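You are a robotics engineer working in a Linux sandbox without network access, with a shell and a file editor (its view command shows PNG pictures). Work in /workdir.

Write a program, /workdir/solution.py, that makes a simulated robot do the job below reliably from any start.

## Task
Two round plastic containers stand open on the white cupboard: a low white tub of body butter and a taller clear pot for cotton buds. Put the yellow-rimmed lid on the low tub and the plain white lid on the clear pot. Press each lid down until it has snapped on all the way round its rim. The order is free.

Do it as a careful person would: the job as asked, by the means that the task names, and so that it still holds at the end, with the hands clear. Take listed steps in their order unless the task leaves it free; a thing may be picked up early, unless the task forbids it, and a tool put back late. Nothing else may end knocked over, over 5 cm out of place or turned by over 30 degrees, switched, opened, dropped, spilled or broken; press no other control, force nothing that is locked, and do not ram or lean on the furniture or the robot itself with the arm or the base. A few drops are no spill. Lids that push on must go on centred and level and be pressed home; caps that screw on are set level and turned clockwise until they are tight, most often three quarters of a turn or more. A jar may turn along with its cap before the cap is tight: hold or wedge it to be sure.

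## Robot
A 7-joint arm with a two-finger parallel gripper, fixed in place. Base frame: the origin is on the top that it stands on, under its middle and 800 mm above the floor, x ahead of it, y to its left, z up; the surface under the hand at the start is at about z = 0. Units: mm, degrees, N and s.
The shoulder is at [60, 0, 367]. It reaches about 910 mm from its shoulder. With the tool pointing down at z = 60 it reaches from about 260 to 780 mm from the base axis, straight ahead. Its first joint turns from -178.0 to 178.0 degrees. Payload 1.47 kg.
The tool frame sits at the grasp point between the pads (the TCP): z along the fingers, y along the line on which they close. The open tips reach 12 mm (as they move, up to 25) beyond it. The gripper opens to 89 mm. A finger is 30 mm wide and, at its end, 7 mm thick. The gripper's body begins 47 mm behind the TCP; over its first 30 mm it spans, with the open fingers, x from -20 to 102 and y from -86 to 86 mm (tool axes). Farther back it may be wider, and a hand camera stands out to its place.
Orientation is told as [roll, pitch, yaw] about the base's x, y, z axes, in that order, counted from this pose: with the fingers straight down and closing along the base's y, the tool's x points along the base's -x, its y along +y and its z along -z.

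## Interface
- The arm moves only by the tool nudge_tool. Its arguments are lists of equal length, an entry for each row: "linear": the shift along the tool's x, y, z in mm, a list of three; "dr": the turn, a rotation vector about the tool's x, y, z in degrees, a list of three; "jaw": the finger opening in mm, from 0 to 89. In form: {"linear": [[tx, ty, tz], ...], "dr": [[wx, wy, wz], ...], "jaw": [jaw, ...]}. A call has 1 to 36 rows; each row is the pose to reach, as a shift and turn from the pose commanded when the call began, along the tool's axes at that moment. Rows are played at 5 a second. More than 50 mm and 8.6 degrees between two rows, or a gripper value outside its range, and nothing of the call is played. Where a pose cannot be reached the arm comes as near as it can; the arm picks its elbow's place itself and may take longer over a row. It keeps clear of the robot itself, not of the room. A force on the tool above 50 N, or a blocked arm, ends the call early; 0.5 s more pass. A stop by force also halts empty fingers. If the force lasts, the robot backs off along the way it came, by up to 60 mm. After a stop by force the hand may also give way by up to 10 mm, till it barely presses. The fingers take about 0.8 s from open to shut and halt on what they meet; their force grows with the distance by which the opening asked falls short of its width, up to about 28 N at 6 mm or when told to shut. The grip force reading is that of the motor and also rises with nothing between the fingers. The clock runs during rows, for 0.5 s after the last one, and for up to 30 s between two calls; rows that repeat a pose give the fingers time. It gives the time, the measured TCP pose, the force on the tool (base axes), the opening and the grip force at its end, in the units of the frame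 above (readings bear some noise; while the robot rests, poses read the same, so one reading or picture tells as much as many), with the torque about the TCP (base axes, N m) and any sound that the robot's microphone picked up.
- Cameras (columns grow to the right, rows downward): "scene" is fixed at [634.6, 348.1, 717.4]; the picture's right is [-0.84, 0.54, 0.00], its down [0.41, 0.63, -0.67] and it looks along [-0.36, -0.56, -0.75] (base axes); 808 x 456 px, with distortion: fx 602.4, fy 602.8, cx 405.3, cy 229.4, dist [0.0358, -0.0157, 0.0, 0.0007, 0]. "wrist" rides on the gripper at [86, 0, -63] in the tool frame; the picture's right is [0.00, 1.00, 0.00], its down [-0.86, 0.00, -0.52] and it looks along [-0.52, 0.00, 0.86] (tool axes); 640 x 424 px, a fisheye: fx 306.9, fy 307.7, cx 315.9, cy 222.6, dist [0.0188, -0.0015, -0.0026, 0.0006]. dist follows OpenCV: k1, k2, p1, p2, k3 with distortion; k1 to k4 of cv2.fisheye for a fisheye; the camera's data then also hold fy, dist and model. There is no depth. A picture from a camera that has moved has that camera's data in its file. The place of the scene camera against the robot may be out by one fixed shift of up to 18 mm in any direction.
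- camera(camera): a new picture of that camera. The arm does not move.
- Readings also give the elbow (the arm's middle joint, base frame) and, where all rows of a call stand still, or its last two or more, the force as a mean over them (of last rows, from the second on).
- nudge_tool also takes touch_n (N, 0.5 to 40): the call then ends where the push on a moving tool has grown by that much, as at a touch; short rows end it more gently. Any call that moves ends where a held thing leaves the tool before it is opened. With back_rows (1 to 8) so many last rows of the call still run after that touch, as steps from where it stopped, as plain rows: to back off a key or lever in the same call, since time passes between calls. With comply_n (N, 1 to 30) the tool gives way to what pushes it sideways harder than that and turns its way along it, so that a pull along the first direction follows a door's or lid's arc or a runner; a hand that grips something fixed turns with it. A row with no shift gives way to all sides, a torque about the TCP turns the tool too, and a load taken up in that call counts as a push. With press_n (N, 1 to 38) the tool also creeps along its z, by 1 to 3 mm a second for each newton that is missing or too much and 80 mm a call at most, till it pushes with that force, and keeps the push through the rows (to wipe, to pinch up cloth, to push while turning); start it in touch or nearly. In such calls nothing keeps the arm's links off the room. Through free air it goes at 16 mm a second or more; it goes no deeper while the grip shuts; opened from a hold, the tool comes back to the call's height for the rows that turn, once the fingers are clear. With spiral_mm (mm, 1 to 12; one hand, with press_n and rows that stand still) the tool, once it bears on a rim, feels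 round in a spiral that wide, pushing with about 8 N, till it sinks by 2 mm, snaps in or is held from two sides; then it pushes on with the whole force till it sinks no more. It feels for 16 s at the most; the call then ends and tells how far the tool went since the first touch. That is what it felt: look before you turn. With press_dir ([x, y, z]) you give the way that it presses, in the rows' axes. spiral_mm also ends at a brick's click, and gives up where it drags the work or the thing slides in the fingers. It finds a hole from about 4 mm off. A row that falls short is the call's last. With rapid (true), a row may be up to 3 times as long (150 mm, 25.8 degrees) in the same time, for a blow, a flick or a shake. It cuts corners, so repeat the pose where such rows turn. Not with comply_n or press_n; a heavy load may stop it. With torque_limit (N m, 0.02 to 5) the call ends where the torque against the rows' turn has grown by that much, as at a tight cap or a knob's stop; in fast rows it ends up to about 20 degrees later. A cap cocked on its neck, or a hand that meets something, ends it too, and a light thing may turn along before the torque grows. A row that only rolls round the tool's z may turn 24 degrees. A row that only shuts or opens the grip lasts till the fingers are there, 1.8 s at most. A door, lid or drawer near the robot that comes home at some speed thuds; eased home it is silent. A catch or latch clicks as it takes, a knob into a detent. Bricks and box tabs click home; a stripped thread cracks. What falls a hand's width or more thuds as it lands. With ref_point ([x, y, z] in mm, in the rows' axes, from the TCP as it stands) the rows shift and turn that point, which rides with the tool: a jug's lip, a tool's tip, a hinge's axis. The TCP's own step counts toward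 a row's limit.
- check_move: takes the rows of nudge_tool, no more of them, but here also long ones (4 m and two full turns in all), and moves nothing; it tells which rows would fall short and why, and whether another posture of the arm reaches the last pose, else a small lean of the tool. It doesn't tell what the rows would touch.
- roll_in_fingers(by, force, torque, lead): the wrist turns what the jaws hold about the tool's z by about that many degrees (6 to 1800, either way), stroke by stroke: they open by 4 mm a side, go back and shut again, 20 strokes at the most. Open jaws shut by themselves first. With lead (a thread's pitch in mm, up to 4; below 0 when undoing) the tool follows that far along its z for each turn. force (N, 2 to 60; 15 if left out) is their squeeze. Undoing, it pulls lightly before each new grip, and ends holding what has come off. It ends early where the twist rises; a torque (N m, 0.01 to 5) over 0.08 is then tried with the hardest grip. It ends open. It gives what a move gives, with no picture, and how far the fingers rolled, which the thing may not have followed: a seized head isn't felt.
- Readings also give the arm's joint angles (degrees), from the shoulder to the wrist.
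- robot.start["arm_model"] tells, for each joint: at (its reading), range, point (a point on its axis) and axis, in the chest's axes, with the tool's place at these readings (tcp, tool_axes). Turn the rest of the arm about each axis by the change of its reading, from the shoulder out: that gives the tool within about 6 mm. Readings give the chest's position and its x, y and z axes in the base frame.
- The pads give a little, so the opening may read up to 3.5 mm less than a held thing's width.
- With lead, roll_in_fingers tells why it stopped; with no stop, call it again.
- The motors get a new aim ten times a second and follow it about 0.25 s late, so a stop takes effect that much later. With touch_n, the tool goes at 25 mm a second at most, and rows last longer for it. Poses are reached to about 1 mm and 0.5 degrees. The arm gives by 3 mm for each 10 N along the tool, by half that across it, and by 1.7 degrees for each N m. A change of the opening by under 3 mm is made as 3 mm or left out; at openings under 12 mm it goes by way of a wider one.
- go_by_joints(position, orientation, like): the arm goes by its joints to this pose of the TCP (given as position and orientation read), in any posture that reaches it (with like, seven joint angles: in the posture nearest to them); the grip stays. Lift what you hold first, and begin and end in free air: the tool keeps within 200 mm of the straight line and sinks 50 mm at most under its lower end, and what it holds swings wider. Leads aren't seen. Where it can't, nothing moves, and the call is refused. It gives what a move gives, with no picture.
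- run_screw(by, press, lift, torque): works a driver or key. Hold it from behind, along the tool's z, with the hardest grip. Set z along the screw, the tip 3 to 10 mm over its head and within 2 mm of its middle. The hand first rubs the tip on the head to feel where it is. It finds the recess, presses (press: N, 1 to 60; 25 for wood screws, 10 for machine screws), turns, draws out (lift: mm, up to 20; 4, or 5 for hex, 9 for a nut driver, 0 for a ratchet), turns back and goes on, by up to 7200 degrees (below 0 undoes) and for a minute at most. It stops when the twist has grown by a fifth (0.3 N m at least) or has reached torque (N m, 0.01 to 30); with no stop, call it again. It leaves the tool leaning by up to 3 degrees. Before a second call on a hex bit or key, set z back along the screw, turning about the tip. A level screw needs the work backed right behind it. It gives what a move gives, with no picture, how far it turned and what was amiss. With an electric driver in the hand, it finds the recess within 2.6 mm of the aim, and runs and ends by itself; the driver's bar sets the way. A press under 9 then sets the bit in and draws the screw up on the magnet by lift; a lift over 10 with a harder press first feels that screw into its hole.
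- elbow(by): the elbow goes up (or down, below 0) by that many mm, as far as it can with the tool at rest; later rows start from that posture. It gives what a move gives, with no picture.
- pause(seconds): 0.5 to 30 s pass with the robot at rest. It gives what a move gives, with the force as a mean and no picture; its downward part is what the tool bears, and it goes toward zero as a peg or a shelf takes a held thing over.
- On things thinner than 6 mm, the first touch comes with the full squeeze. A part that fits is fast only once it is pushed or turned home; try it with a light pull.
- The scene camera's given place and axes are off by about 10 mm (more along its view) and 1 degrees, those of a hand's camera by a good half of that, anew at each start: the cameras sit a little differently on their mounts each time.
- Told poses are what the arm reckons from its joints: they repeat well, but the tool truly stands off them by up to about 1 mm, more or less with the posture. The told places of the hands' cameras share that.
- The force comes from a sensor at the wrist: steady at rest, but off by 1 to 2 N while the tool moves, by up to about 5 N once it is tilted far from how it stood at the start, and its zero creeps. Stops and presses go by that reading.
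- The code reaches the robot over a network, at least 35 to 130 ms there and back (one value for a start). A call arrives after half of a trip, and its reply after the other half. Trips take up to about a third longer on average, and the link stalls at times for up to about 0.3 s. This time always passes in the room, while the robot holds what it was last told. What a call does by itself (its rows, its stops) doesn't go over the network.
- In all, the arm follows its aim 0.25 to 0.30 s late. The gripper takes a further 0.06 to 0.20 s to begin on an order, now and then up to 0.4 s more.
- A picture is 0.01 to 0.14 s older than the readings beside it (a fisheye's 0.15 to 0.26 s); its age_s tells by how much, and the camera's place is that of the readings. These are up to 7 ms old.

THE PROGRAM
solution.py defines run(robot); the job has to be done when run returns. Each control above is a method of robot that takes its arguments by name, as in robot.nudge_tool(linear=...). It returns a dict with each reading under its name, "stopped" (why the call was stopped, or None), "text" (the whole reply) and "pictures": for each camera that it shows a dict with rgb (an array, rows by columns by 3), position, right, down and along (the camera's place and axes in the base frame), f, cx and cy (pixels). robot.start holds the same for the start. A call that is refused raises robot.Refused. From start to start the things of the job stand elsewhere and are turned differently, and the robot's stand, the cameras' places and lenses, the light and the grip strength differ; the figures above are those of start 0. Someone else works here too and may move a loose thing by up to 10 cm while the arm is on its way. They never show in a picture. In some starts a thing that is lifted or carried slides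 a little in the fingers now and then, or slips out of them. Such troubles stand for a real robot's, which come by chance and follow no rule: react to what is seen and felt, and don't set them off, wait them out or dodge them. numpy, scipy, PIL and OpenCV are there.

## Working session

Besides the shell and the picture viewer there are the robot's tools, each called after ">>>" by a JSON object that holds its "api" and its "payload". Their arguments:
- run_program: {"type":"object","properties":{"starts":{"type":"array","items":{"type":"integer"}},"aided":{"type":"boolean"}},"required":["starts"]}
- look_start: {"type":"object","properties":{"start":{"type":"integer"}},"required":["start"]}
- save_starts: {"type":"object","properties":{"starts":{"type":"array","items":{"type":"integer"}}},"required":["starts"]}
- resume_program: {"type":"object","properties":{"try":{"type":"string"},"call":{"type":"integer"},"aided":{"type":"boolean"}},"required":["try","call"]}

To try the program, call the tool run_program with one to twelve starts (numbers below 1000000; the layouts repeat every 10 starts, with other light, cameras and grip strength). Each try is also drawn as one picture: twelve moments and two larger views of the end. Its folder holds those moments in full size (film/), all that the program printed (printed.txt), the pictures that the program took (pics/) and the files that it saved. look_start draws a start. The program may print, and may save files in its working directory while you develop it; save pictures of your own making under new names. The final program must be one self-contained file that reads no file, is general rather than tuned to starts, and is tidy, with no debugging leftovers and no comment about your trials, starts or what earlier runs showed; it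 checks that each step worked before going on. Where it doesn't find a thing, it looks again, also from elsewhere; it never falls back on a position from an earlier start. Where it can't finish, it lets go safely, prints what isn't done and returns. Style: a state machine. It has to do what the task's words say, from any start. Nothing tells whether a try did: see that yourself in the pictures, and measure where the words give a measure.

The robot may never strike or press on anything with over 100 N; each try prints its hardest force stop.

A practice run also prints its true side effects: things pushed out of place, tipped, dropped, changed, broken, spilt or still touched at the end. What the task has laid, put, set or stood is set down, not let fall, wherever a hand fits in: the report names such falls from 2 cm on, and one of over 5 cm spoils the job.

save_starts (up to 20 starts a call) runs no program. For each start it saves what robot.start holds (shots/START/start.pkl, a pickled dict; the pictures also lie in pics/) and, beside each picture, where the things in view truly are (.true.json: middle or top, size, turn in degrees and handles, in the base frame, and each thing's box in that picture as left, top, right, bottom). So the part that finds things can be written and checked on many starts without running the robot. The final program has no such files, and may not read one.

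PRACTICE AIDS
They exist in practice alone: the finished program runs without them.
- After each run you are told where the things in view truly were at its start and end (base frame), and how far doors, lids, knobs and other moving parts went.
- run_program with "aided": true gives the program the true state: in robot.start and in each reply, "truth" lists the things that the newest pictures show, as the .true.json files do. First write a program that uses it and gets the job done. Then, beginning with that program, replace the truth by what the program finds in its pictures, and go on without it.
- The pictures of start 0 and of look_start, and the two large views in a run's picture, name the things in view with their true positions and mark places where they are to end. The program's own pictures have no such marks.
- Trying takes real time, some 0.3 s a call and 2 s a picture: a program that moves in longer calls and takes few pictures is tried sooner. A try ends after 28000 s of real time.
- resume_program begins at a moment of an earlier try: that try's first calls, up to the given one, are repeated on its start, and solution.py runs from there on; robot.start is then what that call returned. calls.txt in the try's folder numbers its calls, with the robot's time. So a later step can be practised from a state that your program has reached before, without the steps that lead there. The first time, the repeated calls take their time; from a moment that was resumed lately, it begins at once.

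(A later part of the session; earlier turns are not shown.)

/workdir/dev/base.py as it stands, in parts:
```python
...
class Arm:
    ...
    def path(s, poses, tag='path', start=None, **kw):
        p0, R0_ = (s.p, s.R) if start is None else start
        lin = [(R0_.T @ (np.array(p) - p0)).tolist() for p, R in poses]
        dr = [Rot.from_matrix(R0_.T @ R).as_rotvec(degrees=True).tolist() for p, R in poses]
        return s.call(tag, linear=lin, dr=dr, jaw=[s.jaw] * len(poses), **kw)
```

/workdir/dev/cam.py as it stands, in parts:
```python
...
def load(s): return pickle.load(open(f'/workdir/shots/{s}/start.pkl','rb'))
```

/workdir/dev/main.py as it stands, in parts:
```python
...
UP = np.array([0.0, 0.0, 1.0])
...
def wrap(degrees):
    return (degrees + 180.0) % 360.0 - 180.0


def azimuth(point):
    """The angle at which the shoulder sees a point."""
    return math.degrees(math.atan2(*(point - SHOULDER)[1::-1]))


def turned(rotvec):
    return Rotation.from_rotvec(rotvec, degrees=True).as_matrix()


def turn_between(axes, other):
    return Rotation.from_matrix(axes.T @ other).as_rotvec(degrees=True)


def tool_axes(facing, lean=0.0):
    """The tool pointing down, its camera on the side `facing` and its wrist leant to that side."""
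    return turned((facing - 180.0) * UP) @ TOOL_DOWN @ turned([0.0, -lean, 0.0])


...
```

```bash
cd /workdir; python3 - <<'E'
import pickle,glob,collections
for f in sorted(glob.glob('runs/*/log.pkl')):
    try: log=pickle.load(open(f,'rb'))
    except Exception as e: print(f,'ERR');continue
    for i,e in enumerate(log):
        r=[x for x in e if isinstance(x,dict) and 'text' in x]
        if r and 'snap' in str(r[0].get('heard')):
            print(f,i)
            for j in range(max(0,i-2),min(len(log),i+3)):
                rr=[x for x in log[j] if isinstance(x,dict) and 'text' in x][0]
                kw=[x for x in log[j] if isinstance(x,dict) and 'text' not in x]
                print('    ',j,log[j][0],{k:v for k,v in kw[0].items() if k not in('linear','dr','jaw','press_dir')} if kw else '',rr.get('position'),rr.get('wrist_force'),rr.get('width'),rr.get('heard') or '',(rr.get('stopped') or '')[:40])
E
ls runs/013_start0; cat runs/013_start0/printed.txt | head; python3 -c "
import pickle
log=pickle.load(open('/workdir/runs/013_start0/log.pkl','rb'))
print(log[33][2]['text']); print(log[57][2]['truth'][:3])"
```

```text
runs/013_start0/log.pkl 33
     31 nudge_tool {} [288.7, -164.2, 114.5] [-0.2, -0.3, 0.3] 0.0  
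     32 nudge_tool {'touch_n': 5.0} [288.5, -162.9, 85.7] [0.0, 0.1, 0.4] 0.0  
     33 nudge_tool {'touch_n': 2.5} [288.8, -163.6, 78.7] [0.1, -0.1, 1.4] 0.0 snap stopped in row 8: the force on the tool 
     34 nudge_tool {'press_n': 18.0} [290.0, -164.7, 78.5] [-1.6, 1.5, 15.9] 0.0  
     35 nudge_tool {} [287.8, -163.7, 97.0] [0.1, -0.4, 0.1] 0.0  
runs/013_start0/log.pkl 103
     101 nudge_tool {'touch_n': 5.0} [579.8, -123.0, 126.4] [0.3, 0.2, -0.3] 0.0  
     102 nudge_tool {'touch_n': 2.5} [580.0, -123.9, 119.6] [-0.3, -0.2, 0.4] 0.0  stopped in row 9: the force on the tool 
     103 nudge_tool {'press_n': 22.0} [584.0, -124.6, 117.7] [-5.4, 0.8, 21.5] 0.0 snap 
     104 nudge_tool {} [580.0, -123.6, 127.6] [0.7, -0.5, -0.2] 0.0  
     105 nudge_tool {'touch_n': 5.0} [578.2, -106.0, 126.0] [0.1, 0.6, -0.1] 0.0  
runs/014_start1/log.pkl 34
     32 nudge_tool {'touch_n': 5.0} [643.0, -126.8, 85.3] [-0.1, -0.3, 0.3] 0.0  
     33 nudge_tool {'touch_n': 2.5} [643.4, -126.9, 78.8] [0.4, -0.5, 0.6] 0.0  stopped in row 7: the force on the tool 
     34 nudge_tool {'press_n': 20.0} [643.2, -126.6, 76.9] [-3.8, 0.2, 23.4] 0.0 snap 
     35 nudge_tool {} [642.7, -127.1, 77.4] [0.4, -0.3, 1.1] 0.0  
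     36 nudge_tool {'touch_n': 5.0} [642.9, -108.8, 85.2] [0.3, -0.4, 0.3] 0.0  
runs/014_start1/log.pkl 91
     89 nudge_tool {'touch_n': 5.0} [554.9, -24.9, 125.5] [0.4, -0.1, 0.4] 0.0  
     90 nudge_tool {'touch_n': 2.5} [555.2, -24.9, 119.5] [-0.2, -0.7, 1.3] 0.0  stopped in row 8: the force on the tool 
     91 nudge_tool {'press_n': 20.0} [555.7, -24.5, 117.7] [-3.6, -0.1, 22.1] 0.0 snap 
     92 nudge_tool {} [555.8, -25.2, 121.3] [-0.3, 0.0, 0.1] 0.0  
     93 nudge_tool {'touch_n': 5.0} [554.1, -6.4, 125.4] [0.1, -0.4, 0.3] 0.0  
runs/014_start5/log.pkl 106
     104 nudge_tool {'touch_n': 5.0} [554.3, 316.9, 85.5] [-0.1, 0.5, -0.3] 0.0  
     105 nudge_tool {'touch_n': 2.5} [554.6, 317.3, 78.4] [0.1, 0.6, 0.2] 0.0  stopped in row 8: the force on the tool 
     106 nudge_tool {'press_n': 20.0} [554.6, 316.9, 76.7] [-4.3, -0.6, 22.3] 0.0 snap 
     107 nudge_tool {} [554.3, 316.5, 77.2] [-0.4, 0.4, 0.4] 0.0  
     108 nudge_tool {'touch_n': 5.0} [541.7, 329.0, 85.5] [-0.2, 0.6, -0.3] 0.0  
runs/014_start7/log.pkl 142
     140 nudge_tool {} [614.1, 61.2, 154.5] [0.2, 0.0, -0.5] 0.0  
     141 nudge_tool {'touch_n': 5.0} [613.2, 61.3, 125.7] [0.5, 0.3, -0.4] 0.0  
     142 nudge_tool {'touch_n': 2.5} [613.3, 61.7, 119.0] [0.6, 0.3, 0.1] 0.0 snap stopped in row 7: the force on the tool 
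     143 nudge_tool {'press_n': 20.0} [613.8, 61.8, 118.2] [-2.6, -0.5, 22.2] 0.0  
     144 nudge_tool {} [614.1, 61.1, 120.1] [0.4, 0.1, -0.4] 0.0  
calls.txt
film
film.png
log.pkl
pics
printed.txt
solution.py
trace.txt
orie surv pick aim seat rele insp pres insp surv pick surv pick aim seat rele insp pres insp
Done: the yellow-rimmed lid snapped on the low tub.
Done: the white lid snapped on the clear pot.
time: 66.6
position: [288.8, -163.6, 78.7]
orientation: [0.0, -0.1, -90.7]
wrist_force: [0.1, -0.1, 1.4]
ft_torque: [0.03, -0.05, 0.0]
width: 0.0
grasp_force: 21.5
joint angles: [-63.3, 6.2, 23.1, 166.1, -16.9, 8.5, -113.0]
elbow: [114.0, -61.9, 653.0]
joints allow a turn about the tool's z of: [350.0, -100.0]
chest position: [-0.2, -0.0, 367.0]
chest axes: [[1.0, 0.0, 0.0], [0.0, 1.0, 0.0], [0.0, 0.0, 1.0]]
heard: snap
stopped in row 8: the force on the tool changed by as much as was asked; the commanded pose now lies on the row's line, as far along as the tool got
[{'name': 'body butter jar', 'centre': [294.0, -166.0, 25.0], 'size': [64.0, 64.0, 49.0], 'yaw': 89.0, 'tilt': 0, 'foot_top_z': [0.0, 49.0]}, {'name': 'cotton bud pot', 'centre': [579.0, -121.0, 46.0], 'size': [71.0, 71.0, 91.0], 'yaw': -78.0, 'tilt': 0, 'foot_top_z': [0.0, 91.0]}, {'name': 'lid', 'centre': [294.0, -167.0, 49.0], 'size': [72.0, 72.0, 10.0], 'yaw': -125.0, 'tilt': 0, 'foot_top_z': [45.0, 54.0]}]
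```

```bash
cd /workdir; python3 - <<'E'
import pickle,glob,collections,numpy as np
for f in sorted(glob.glob('runs/01[34]*/log.pkl')):
    log=pickle.load(open(f,'rb')); print(f)
    held=False; prev=None
    for i,(n,kw,r,who) in enumerate(log):
        if n=='camera' or 'width' not in r: continue
        jaw=kw.get('jaw',[None])[-1]
        if jaw==60 and not held and r['width']>65: held=True; t0=r['time']; print('  grip at',i,'t',t0,r['position'],r['width'])
        elif held and jaw==60 and r['width']<65: held=False; print('     SLIP OUT',i,'after %.0f s'%(r['time']-t0),prev,'->',r['position'],who,r.get('heard'),(r.get('stopped') or '')[:150])
        elif held and jaw==89: held=False; print('     released',i,'after %.0f s'%(r['time']-t0))
        prev=r['position']
E
for s in 4 5 7; do echo == $s; grep -E 'see_held|STATE' runs/014_start$s/trace.txt | sed -e 's/see_held_lid//' -e 's/at \[.*//' | tr -s ' ' | tr '\n' ' ' | sed 's/STATE //g' | cut -c1-1500; echo; done
```

```text
runs/013_start0/log.pkl
  grip at 15 t 34.6 [400.6, -150.6, 19.6] 70.3
     released 26 after 20 s
  grip at 84 t 168.9 [400.1, 0.3, 20.1] 73.5
     released 95 after 18 s
runs/014_start1/log.pkl
  grip at 15 t 31.3 [450.9, -150.0, 19.7] 72.0
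     released 26 after 20 s
  grip at 72 t 143.2 [450.7, 0.1, 19.4] 74.1
     released 83 after 19 s
runs/014_start4/log.pkl
  grip at 15 t 35.6 [450.0, -150.8, 20.9] 71.6
     SLIP OUT 17 after 3 s [449.9, -151.2, 32.0] -> [449.3, -150.2, 138.5] travel<aim None stopped in row 6: the held thing left the tool; the commanded pose is now the measured one
  grip at 141 t 297.8 [450.1, -1.6, 20.0] 73.7
     released 147 after 18 s
runs/014_start5/log.pkl
  grip at 69 t 139.5 [424.9, 212.7, 19.7] 72.0
     SLIP OUT 71 after 4 s [425.0, 213.0, 32.1] -> [491.5, 266.8, 169.7] travel<aim thud stopped in row 11: the held thing left the tool; the commanded pose is now the measured one
  grip at 87 t 176.3 [457.3, 238.2, 20.0] 70.8
     released 98 after 21 s
runs/014_start7/log.pkl
  grip at 15 t 33.9 [450.1, -148.0, 21.5] 72.0
     released 48 after 75 s
  grip at 62 t 140.1 [451.4, -148.7, 21.1] 70.9
     SLIP OUT 72 after 22 s [545.7, 57.0, 289.8] -> [547.1, -10.4, 289.6] travel<survey thud stopped in row 7: the held thing left the tool; the commanded pose is now the measured one
  grip at 104 t 221.2 [450.0, -0.5, 20.2] 73.4
     released 135 after 56 s
== 4
orient survey pick aim recover survey pick recover survey pick recover survey pick recover survey pick recover survey pick recover survey pick give_up survey pick recover survey pick recover survey pick aim  False grip [ 0.3 -0.8 20. 0. 0. ]  put_down survey pick recover survey pick recover survey pick recover survey pick recover survey pick give_up 

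== 5
orient survey pick recover survey pick recover survey pick recover survey pick recover survey pick aim recover survey pick aim  True grip [-0.6 0.8 19.9 -0.1 -0.3]   True grip [-0.7 0.8 21.6 0.1 -0.2]  seat  True grip [-0.9 0.5 21.6 0.1 -0.1]  release inspect press inspect survey pick survey pick survey pick survey pick survey pick survey pick survey pick survey pick survey give_up 

== 7
orient survey pick aim  True grip [ 0.2 -0.1 21.6 -0. 7.6]   True grip [-0. 0.2 22. 0. 7.6]  seat  True grip [ 0.1 0.3 21.4 -0.2 7.6]  aim  True grip [ 0.1 0.2 21.3 -0.2 7.5]   True grip [-0.1 0.3 21.4 -0.2 7.5]  seat  True grip [ 0.2 -0. 21.4 -0.2 7.6]  aim  True grip [ 0. 0.1 21.7 -0.2 7.5]   True grip [-0.1 0.1 21.6 -0.2 7.5]  seat  True grip [ 0.1 0.2 21.2 -0.3 7.6]  put_down survey pick aim  True grip [-0.4 0.7 21.7 0. 5.7]  recover survey recover survey give_up survey pick aim  True grip [ 0.2 0.5 20.3 0.3 -0.2]   True grip [ 0.1 0.7 19.9 0.2 -0.3]  seat  True grip [ 0.5 0.5 13.5 -0.1 -0.5]  aim  True grip [ 0.1 0.2 14.2 -0. -0.7]   True grip [ 0.6 0.5 13.9 -0. -0.5]  seat  True grip [ 0.6 0.5 10.3 -0.1 -0.6]  aim  True grip [ 0.5 0.3 10.3 -0. -0.7]   True grip [ 0.2 0.9 10. -0.2 -0.6]  seat  True grip [ 0.8 0.8 10.3 -0.2 -0.6]  release inspect press inspect press inspect press inspect give_up 
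```

```bash
cd /workdir; python3 - <<'E'
import pickle,glob,collections,numpy as np
N=('lid','cotton bud pot cap','body butter jar','cotton bud pot')
for f in sorted(glob.glob('runs/*/log.pkl')):
    log=pickle.load(open(f,'rb')); last={}; pos=None
    for i,e in enumerate(log):
        r=[x for x in e if isinstance(x,dict) and 'text' in x][0]
        pos=r.get('position',pos)
        for t in r.get('truth') or []:
            if isinstance(t,dict) and t['name'] in N:
                c=np.array(t['centre']); 
                if t['name'] in last:
                    j,p=last[t['name']]
                    if np.linalg.norm(c-p)>12 and abs(c[2]-p[2])<3 and c[2]<47 : print(f[5:16],t['name'],j,p,'->',i,c,'tcp',pos)
                last[t['name']]=(i,c)
E
```

```text
Traceback (most recent call last):
  File "<stdin>", line 6, in <module>
IndexError: list index out of range
```

```bash
cd /workdir; python3 - <<'E'
import pickle,glob,collections,numpy as np
N=('lid','cotton bud pot cap','body butter jar','cotton bud pot')
for f in sorted(glob.glob('runs/*/log.pkl')):
    log=pickle.load(open(f,'rb')); last={}; pos=None
    for i,e in enumerate(log):
        r=[x for x in e if isinstance(x,dict) and 'text' in x]
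        if not r: continue
        r=r[0]
        pos=r.get('position',pos)
        for t in r.get('truth') or []:
            if isinstance(t,dict) and t['name'] in N:
                c=np.array(t['centre']); 
                if t['name'] in last:
                    j,p=last[t['name']]
                    if np.linalg.norm(c-p)>12 and abs(c[2]-p[2])<3 and c[2]<47 : print(f[5:16],t['name'],j,p,'->',i,c,'tcp',pos)
                last[t['name']]=(i,c)
E
```

```text
(no output)
```

```bash
cd /workdir; cat > dev/post.py <<'E'
import sys,pickle,time; sys.path.insert(0,'/workdir/dev')
from main import *
np.set_printoptions(precision=0,suppress=True,linewidth=170)
model=pickle.load(open('/workdir/shots/0/start.pkl','rb'))['arm_model']
class Arm:
    def __init__(s,m):
        s.m=m; s.points=np.array(m['point'])+367*UP; s.axes=np.array(m['axis']); s.at=np.array(m['at'])
    def fk(s,q):
        R,t=np.eye(3),np.zeros(3); out=[]
        for p,ax,Rj in zip(s.points,s.axes,turned(s.axes*(q-s.at)[:,None])):
            out.append((R@p+t,R@ax)); t=t+R@(p-Rj@p); R=R@Rj
        return out,R@(np.array(s.m['tcp'])+367*UP)+t,R@np.array(s.m['tool_axes']).T
    def ik(s,pos,axes,tw):
        az=azimuth(pos); facing=math.degrees(math.atan2(axes[1,0],axes[0,0]))
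        def f(x):
            _,p,a=s.fk(np.insert(x,2,tw)); return np.r_[p-pos,3*turn_between(a,axes)]
        r=least_squares(f,[az-tw/2,10,130,0,45,wrap(az-facing)],method='lm'); return np.insert(r.x,2,tw),np.linalg.norm(r.fun)
    def cap(s,q):
        J,_,_=s.fk(q); e,ax=J[3]; fa=J[4][1]
        return e+np.linspace((36,-86,8),(84,-68,77),4)@np.array([fa,ax,np.cross(fa,ax)])
arm=Arm(model)
def clear(q,edge,rail=False):
    c=arm.cap(q)
    return (np.hypot(c[:,1]-(edge+55),c[:,2]-524)-53).min() if rail else (c[:,1]-edge-108).min()
if __name__=='__main__':
  print(arm.fk(arm.at)[1:],model['tool_axes'])
  for edge,targets in ((-235,((450,-100),(450,50),(619,102),(644,2),(300,-110),(350,-150),(600,-170))),(-285,((400,-150),(450,-150),(288,-161),(585,-226),(643,-125),(345,-5)))):
    for xy in targets:
        for z in (290,170,97,20):
            row=[]
            for tw in (-80,-60,-45,-30,-15,0,15,30,45):
                q,e=arm.ik(np.array([*xy,z]),tool_axes(80),tw); row.append('%4.0f/%3.0f'%(clear(q,edge),clear(q,edge,1)) if e<1 else '     -  ')
                if tw==0: j2=q[1]
            print(edge,xy,'%3d'%z,'J2 %3.0f'%j2,' '.join(row))
E
time python3 dev/post.py
```

```text
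(array([382., -16., 378.]), array([[-1., -0., -0.],
       [-0.,  1., -0.],
       [ 0., -0., -1.]])) [[-1.0, -0.002, 0.0004], [-0.002, 1.0, -0.0012], [-0.0004, -0.0012, -1.0]]
-235 (450, -100) 290 J2 -10      -    -51/ 34  -15/ 62    5/ 79   20/ 91   33/102   47/113   62/125   84/142
-235 (450, -100) 170 J2   3 -173/201   46/ 97   33/ 87   26/ 81   21/ 77   16/ 74   12/ 71    7/ 67   -0/ 62
-235 (450, -100)  97 J2  16  293/294  152/162   91/109   55/ 75   27/ 50    4/ 30  -20/ 11  -46/ -6  -79/-13
-235 (450, -100)  20 J2  31      -    239/241  158/161   98/102   47/ 51   -9/ -9  -68/-42 -110/ -7 -148/ 43
-235 (450, 50) 290 J2 -12      -    -47/ 23  -10/ 59   13/ 79   30/ 94   45/107   60/120   78/136  104/157
-235 (450, 50) 170 J2   2  116/155   69/114   62/107   58/104   56/101   53/ 99   51/ 97   48/ 94   44/ 90
-235 (450, 50)  97 J2  15  356/356  206/221  146/167  109/133   82/108   60/ 87   38/ 66   14/ 41  -18/  6
-235 (450, 50)  20 J2  30      -    317/317  240/242  181/185  129/134   68/ 73   10/ 12  -35/-33  -78/  2
-235 (619, 102) 290 J2  21  256/268  182/205  144/171  117/145   95/124   76/104   58/ 85   40/ 62   19/ 35
-235 (619, 102) 170 J2  30  316/316  236/242  185/195  144/156  111/123   82/ 92   55/ 62   27/ 30   -2/ -1
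-235 (619, 102)  97 J2  38  345/348  271/272  216/218  167/170  125/128   87/ 89   51/ 51   17/ 21  -15/ 19
-235 (619, 102)  20 J2  48  362/378  301/304  246/246  192/193  141/142   92/ 95   47/ 58    7/ 49  -24/ 78
-235 (644, 2) 290 J2  24  226/236  156/179  117/144   87/117   63/ 94   42/ 72   22/ 51    1/ 26  -21/ -3
-235 (644, 2) 170 J2  32  274/274  199/204  148/157  107/118   72/ 84   42/ 52   13/ 20  -15/-14  -44/-40
-235 (644, 2)  97 J2  40  297/301  226/226  171/173  123/125   80/ 82   42/ 43    6/  7  -27/-13  -58/  3
-235 (644, 2)  20 J2  50  310/328  247/252  193/194  140/141   90/ 92   42/ 49   -1/ 25  -38/ 37  -69/ 78
-235 (300, -110) 290 J2 -41      -        -   -100/-15  -25/  4   32/ 69   83/122  134/173  192/226  268/286
-235 (300, -110) 170 J2 -23      -    -76/-32  -35/ 17   -4/ 46   22/ 71   48/ 93   73/116  102/141  138/170
-235 (300, -110)  97 J2  -3  -32/ 11  -12/ 26   -4/ 32    2/ 36    6/ 40   10/ 43   14/ 46   18/ 50   24/ 55
-235 (300, -110)  20 J2  23      -     68/ 72   -5/ -5  -45/-40  -47/-44  -29/-29  -21/-15  -49/-45  -88/-14
-235 (350, -150) 290 J2 -26      -   -159/ 45  -64/  1  -16/ 51   20/ 87   52/118   84/148  121/180  171/218
-235 (350, -150) 170 J2 -10 -135/  1  -49/ 31  -25/ 47   -9/ 59    4/ 69   15/ 77   27/ 86   40/ 96   57/109
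-235 (350, -150)  97 J2   6  223/224   54/ 79   20/ 52    4/ 39   -7/ 31  -16/ 25  -25/ 19  -36/ 13  -51/  6
-235 (350, -150)  20 J2  25      -    194/196  111/111   59/ 60   20/ 20  -51/-51 -113/-10 -140/  3 -166/ 33
-235 (600, -170) 290 J2  20  162/179   93/128   56/100   28/ 79    5/ 62  -16/ 47  -36/ 33  -58/ 18  -83/  3
-235 (600, -170) 170 J2  29  204/204  127/137   76/ 95   35/ 61    1/ 34  -29/ 10  -58/-12  -88/-22 -121/ -2
-235 (600, -170)  97 J2  37  223/228  149/149   93/ 97   45/ 50    1/ 10  -37/-24  -74/-43 -111/ -6 -146/ 40
-235 (600, -170)  20 J2  48  234/258  166/171  109/110   56/ 56    4/  9  -46/-23  -93/  2 -133/ 48 -165/100
-285 (400, -150) 290 J2 -16      -    -49/ -1    7/ 65   39/ 99   62/123   82/143  103/162  127/184  160/214
-285 (400, -150) 170 J2  -2   14/ 65   39/ 87   45/ 92   48/ 95   51/ 97   53/ 99   55/101   57/103   61/106
-285 (400, -150)  97 J2  12  301/301  149/160   97/114   68/ 87   47/ 68   29/ 52   12/ 36   -7/ 18  -33/ -6
-285 (400, -150)  20 J2  28      -    248/250  168/168  113/113   67/ 67    6/  6  -52/-44  -87/-44 -119/  4
-285 (450, -150) 290 J2  -7      -      9/ 72   34/ 98   48/112   59/122   68/130   77/139   88/148  102/161
-285 (450, -150) 170 J2   6  196/216   93/131   72/113   60/103   51/ 96   44/ 90   37/ 83   29/ 76   17/ 66
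-285 (450, -150)  97 J2  18  309/310  179/186  119/131   80/ 96   51/ 69   27/ 46    3/ 23  -24/ -2  -57/-29
-285 (450, -150)  20 J2  32  353/405  249/252  174/174  116/116   65/ 65    9/  9  -44/-36  -84/-35 -120/ 19
-285 (288, -161) 290 J2 -37      -        -    -25/ -5   43/ 80   92/136  135/179  178/219  225/259  286/307
-285 (288, -161) 170 J2 -20      -    -13/  9   21/ 53   46/ 82   67/104   86/124  106/143  129/163  157/188
-285 (288, -161)  97 J2  -0   31/ 56   35/ 60   36/ 61   37/ 62   38/ 62   38/ 63   38/ 63   39/ 64   40/ 64
-285 (288, -161)  20 J2  23      -    226/227    4/  4  -31/-30      -    -12/-12      -    -42/-36  -69/-25
-285 (585, -226) 290 J2  21  186/204  120/154   82/124   54/101   31/ 81   10/ 63  -10/ 45  -32/ 24  -57/ -2
-285 (585, -226) 170 J2  30  217/217  145/154   96/114   56/ 82   23/ 54   -7/ 28  -35/ -0  -64/-32  -96/-33
-285 (585, -226)  97 J2  38  232/239  163/163  109/111   61/ 66   20/ 26  -18/-11  -53/-45  -88/-25 -121/ 21
-285 (585, -226)  20 J2  48  241/272  179/187  123/127   69/ 72   19/ 23  -29/-11  -73/ -2 -111/ 36 -140/ 87
-285 (643, -125) 290 J2  26  227/236  164/183  126/149   95/121   70/ 96   48/ 73   27/ 50    2/ 24  -26/ -7
-285 (643, -125) 170 J2  34  265/265  195/199  147/154  107/116   73/ 82   42/ 50   11/ 18  -21/-15  -54/-52
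-285 (643, -125)  97 J2  42  281/285  214/214  162/163  115/117   74/ 75   37/ 37   -1/ -1  -38/-23  -72/ 12
-285 (643, -125)  20 J2  52  290/308  227/233  175/177  124/126   76/ 80   32/ 42  -14/ 21  -54/ 40  -85/ 86
-285 (345, -5) 290 J2 -36      -        -    -58/-46   -1/ 24   47/ 78   93/124  140/170  198/222  279/294
-285 (345, -5) 170 J2 -18      -    -20/  3   18/ 51   46/ 83   69/107   91/130  114/151  139/175  172/205
-285 (345, -5)  97 J2   1  122/153   96/128   93/125   92/123   91/122   90/121   89/120   88/119   87/118
-285 (345, -5)  20 J2  23      -    355/356  155/155  110/111      -     88/ 98      -     67/ 67   28/ 33
real	0m4.960s
user	0m5.074s
sys	0m0.052s
```

```bash
cd /workdir; cat > dev/post2.py <<'E'
from post import *
L={0:((400,-150),(400,0),(288,-161),(579,-121)),1:((450,-150),(450,0),(643,-125),(554,-22)),2:((400,-150),(400,0),(525,-106),(545,-7)),3:((450,-150),(450,0),(361,-88),(602,-115)),4:((450,-150),(450,0),(583,-44),(345,-5)),6:((450,-100),(450,50),(619,102),(644,2)),7:((450,-150),(450,0),(585,-226),(612,69)),8:((400,-150),(400,0),(579,-166),(496,62))}
def post(edge,*poses):
    def merit(tw):
        v=[]
        for p,a in poses:
            q,e=arm.ik(p,a,tw); v.append(clear(q,edge) if e<1 else -999)
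        return min(60,*v)-0.3*abs(tw)
    tw=max((-45,-30,-15,0,15,30,45),key=merit); return arm.ik(*poses[0],tw)[0]
def path(a,b,edge):
    P=[arm.fk(a+(b-a)*s) for s in np.linspace(0,1,11)]; p=np.array([x[1] for x in P]); line=np.linspace(p[0],p[-1],11)
    return 'tw %3.0f>%3.0f J7 %4.0f sag %3.0f side %3.0f tilt %2.0f rail %3.0f'%(a[2],b[2],b[6],(p-line)[:,2].min(),np.linalg.norm((p-line)[:,:2],axis=1).max(),max(math.degrees(math.acos(min(1,-x[2][2,2]))) for x in P),min(clear(a+(b-a)*s,edge,1) for s in np.linspace(0,1,11)))
for k,(l1,l2,b1,b2) in L.items():
    edge=-235 if k==6 else -285
    P=lambda xy,z,f=80:(np.array([*xy,z],float),tool_axes(f))
    view=post(edge,P((l1[0]-90,edge+230),290,55))
    for l,b,zb in ((l1,b1,64),(l2,b2,103)):
        top=post(edge,P(l,170),P(l,20)); up=arm.ik(*P(l,140),top[2])[0]; over=post(edge,P(b,140),P(b,zb))
        print(k,'view>lid',path(view,top,edge),'| carry',path(up,over,edge))
E
cd dev; time python3 post2.py
```

```text
0 view>lid tw   0>-15 J7 -103 sag   0 side  16 tilt  3 rail  97 | carry tw -15>-15 J7 -110 sag   0 side   7 tilt  0 rail  84
0 view>lid tw   0>  0 J7  -80 sag   0 side  11 tilt  0 rail 131 | carry tw   0>-15 J7 -101 sag   0 side  12 tilt  1 rail  91
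1 view>lid tw   0>-30 J7 -105 sag   0 side  23 tilt  5 rail 103 | carry tw -30>-15 J7 -100 sag   0 side  15 tilt  2 rail  78
1 view>lid tw   0>  0 J7  -80 sag   0 side   9 tilt  0 rail 128 | carry tw   0>  0 J7  -83 sag   0 side   2 tilt  0 rail 101
2 view>lid tw   0>-15 J7 -103 sag   0 side  16 tilt  3 rail  97 | carry tw -15>-15 J7  -99 sag   0 side   8 tilt  0 rail  85
2 view>lid tw   0>  0 J7  -80 sag   0 side  11 tilt  0 rail 131 | carry tw   0>  0 J7  -81 sag   0 side   3 tilt  0 rail 107
3 view>lid tw   0>-30 J7 -105 sag   0 side  23 tilt  5 rail 103 | carry tw -30>-15 J7  -94 sag  -1 side   2 tilt  1 rail  96
3 view>lid tw   0>  0 J7  -80 sag   0 side   9 tilt  0 rail 128 | carry tw   0>-15 J7 -100 sag   0 side   8 tilt  1 rail  89
4 view>lid tw   0>-30 J7 -105 sag   0 side  23 tilt  5 rail 103 | carry tw -30>  0 J7  -85 sag  -1 side  10 tilt  1 rail  88
4 view>lid tw   0>  0 J7  -80 sag   0 side   9 tilt  0 rail 128 | carry tw   0>  0 J7  -81 sag   0 side   1 tilt  0 rail 123
6 view>lid tw  15>-45 J7  -99 sag  -3 side  33 tilt  9 rail  81 | carry tw -45>  0 J7  -70 sag  -1 side  24 tilt  3 rail  90
6 view>lid tw  15>  0 J7  -73 sag   0 side   8 tilt  1 rail  99 | carry tw   0>-15 J7  -88 sag   0 side   7 tilt  1 rail  82
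7 view>lid tw   0>-30 J7 -105 sag   0 side  23 tilt  5 rail 103 | carry tw -30>-30 J7 -119 sag   0 side   9 tilt  1 rail  74
7 view>lid tw   0>  0 J7  -80 sag   0 side   9 tilt  0 rail 128 | carry tw   0>  0 J7  -73 sag   0 side   8 tilt  0 rail 121
8 view>lid tw   0>-15 J7 -103 sag   0 side  16 tilt  3 rail  97 | carry tw -15>-30 J7 -113 sag  -0 side  14 tilt  1 rail  82
8 view>lid tw   0>  0 J7  -80 sag   0 side  11 tilt  0 rail 131 | carry tw   0>  0 J7  -72 sag   0 side   4 tilt  0 rail 127
real	0m4.961s
user	0m5.084s
sys	0m0.044s
```

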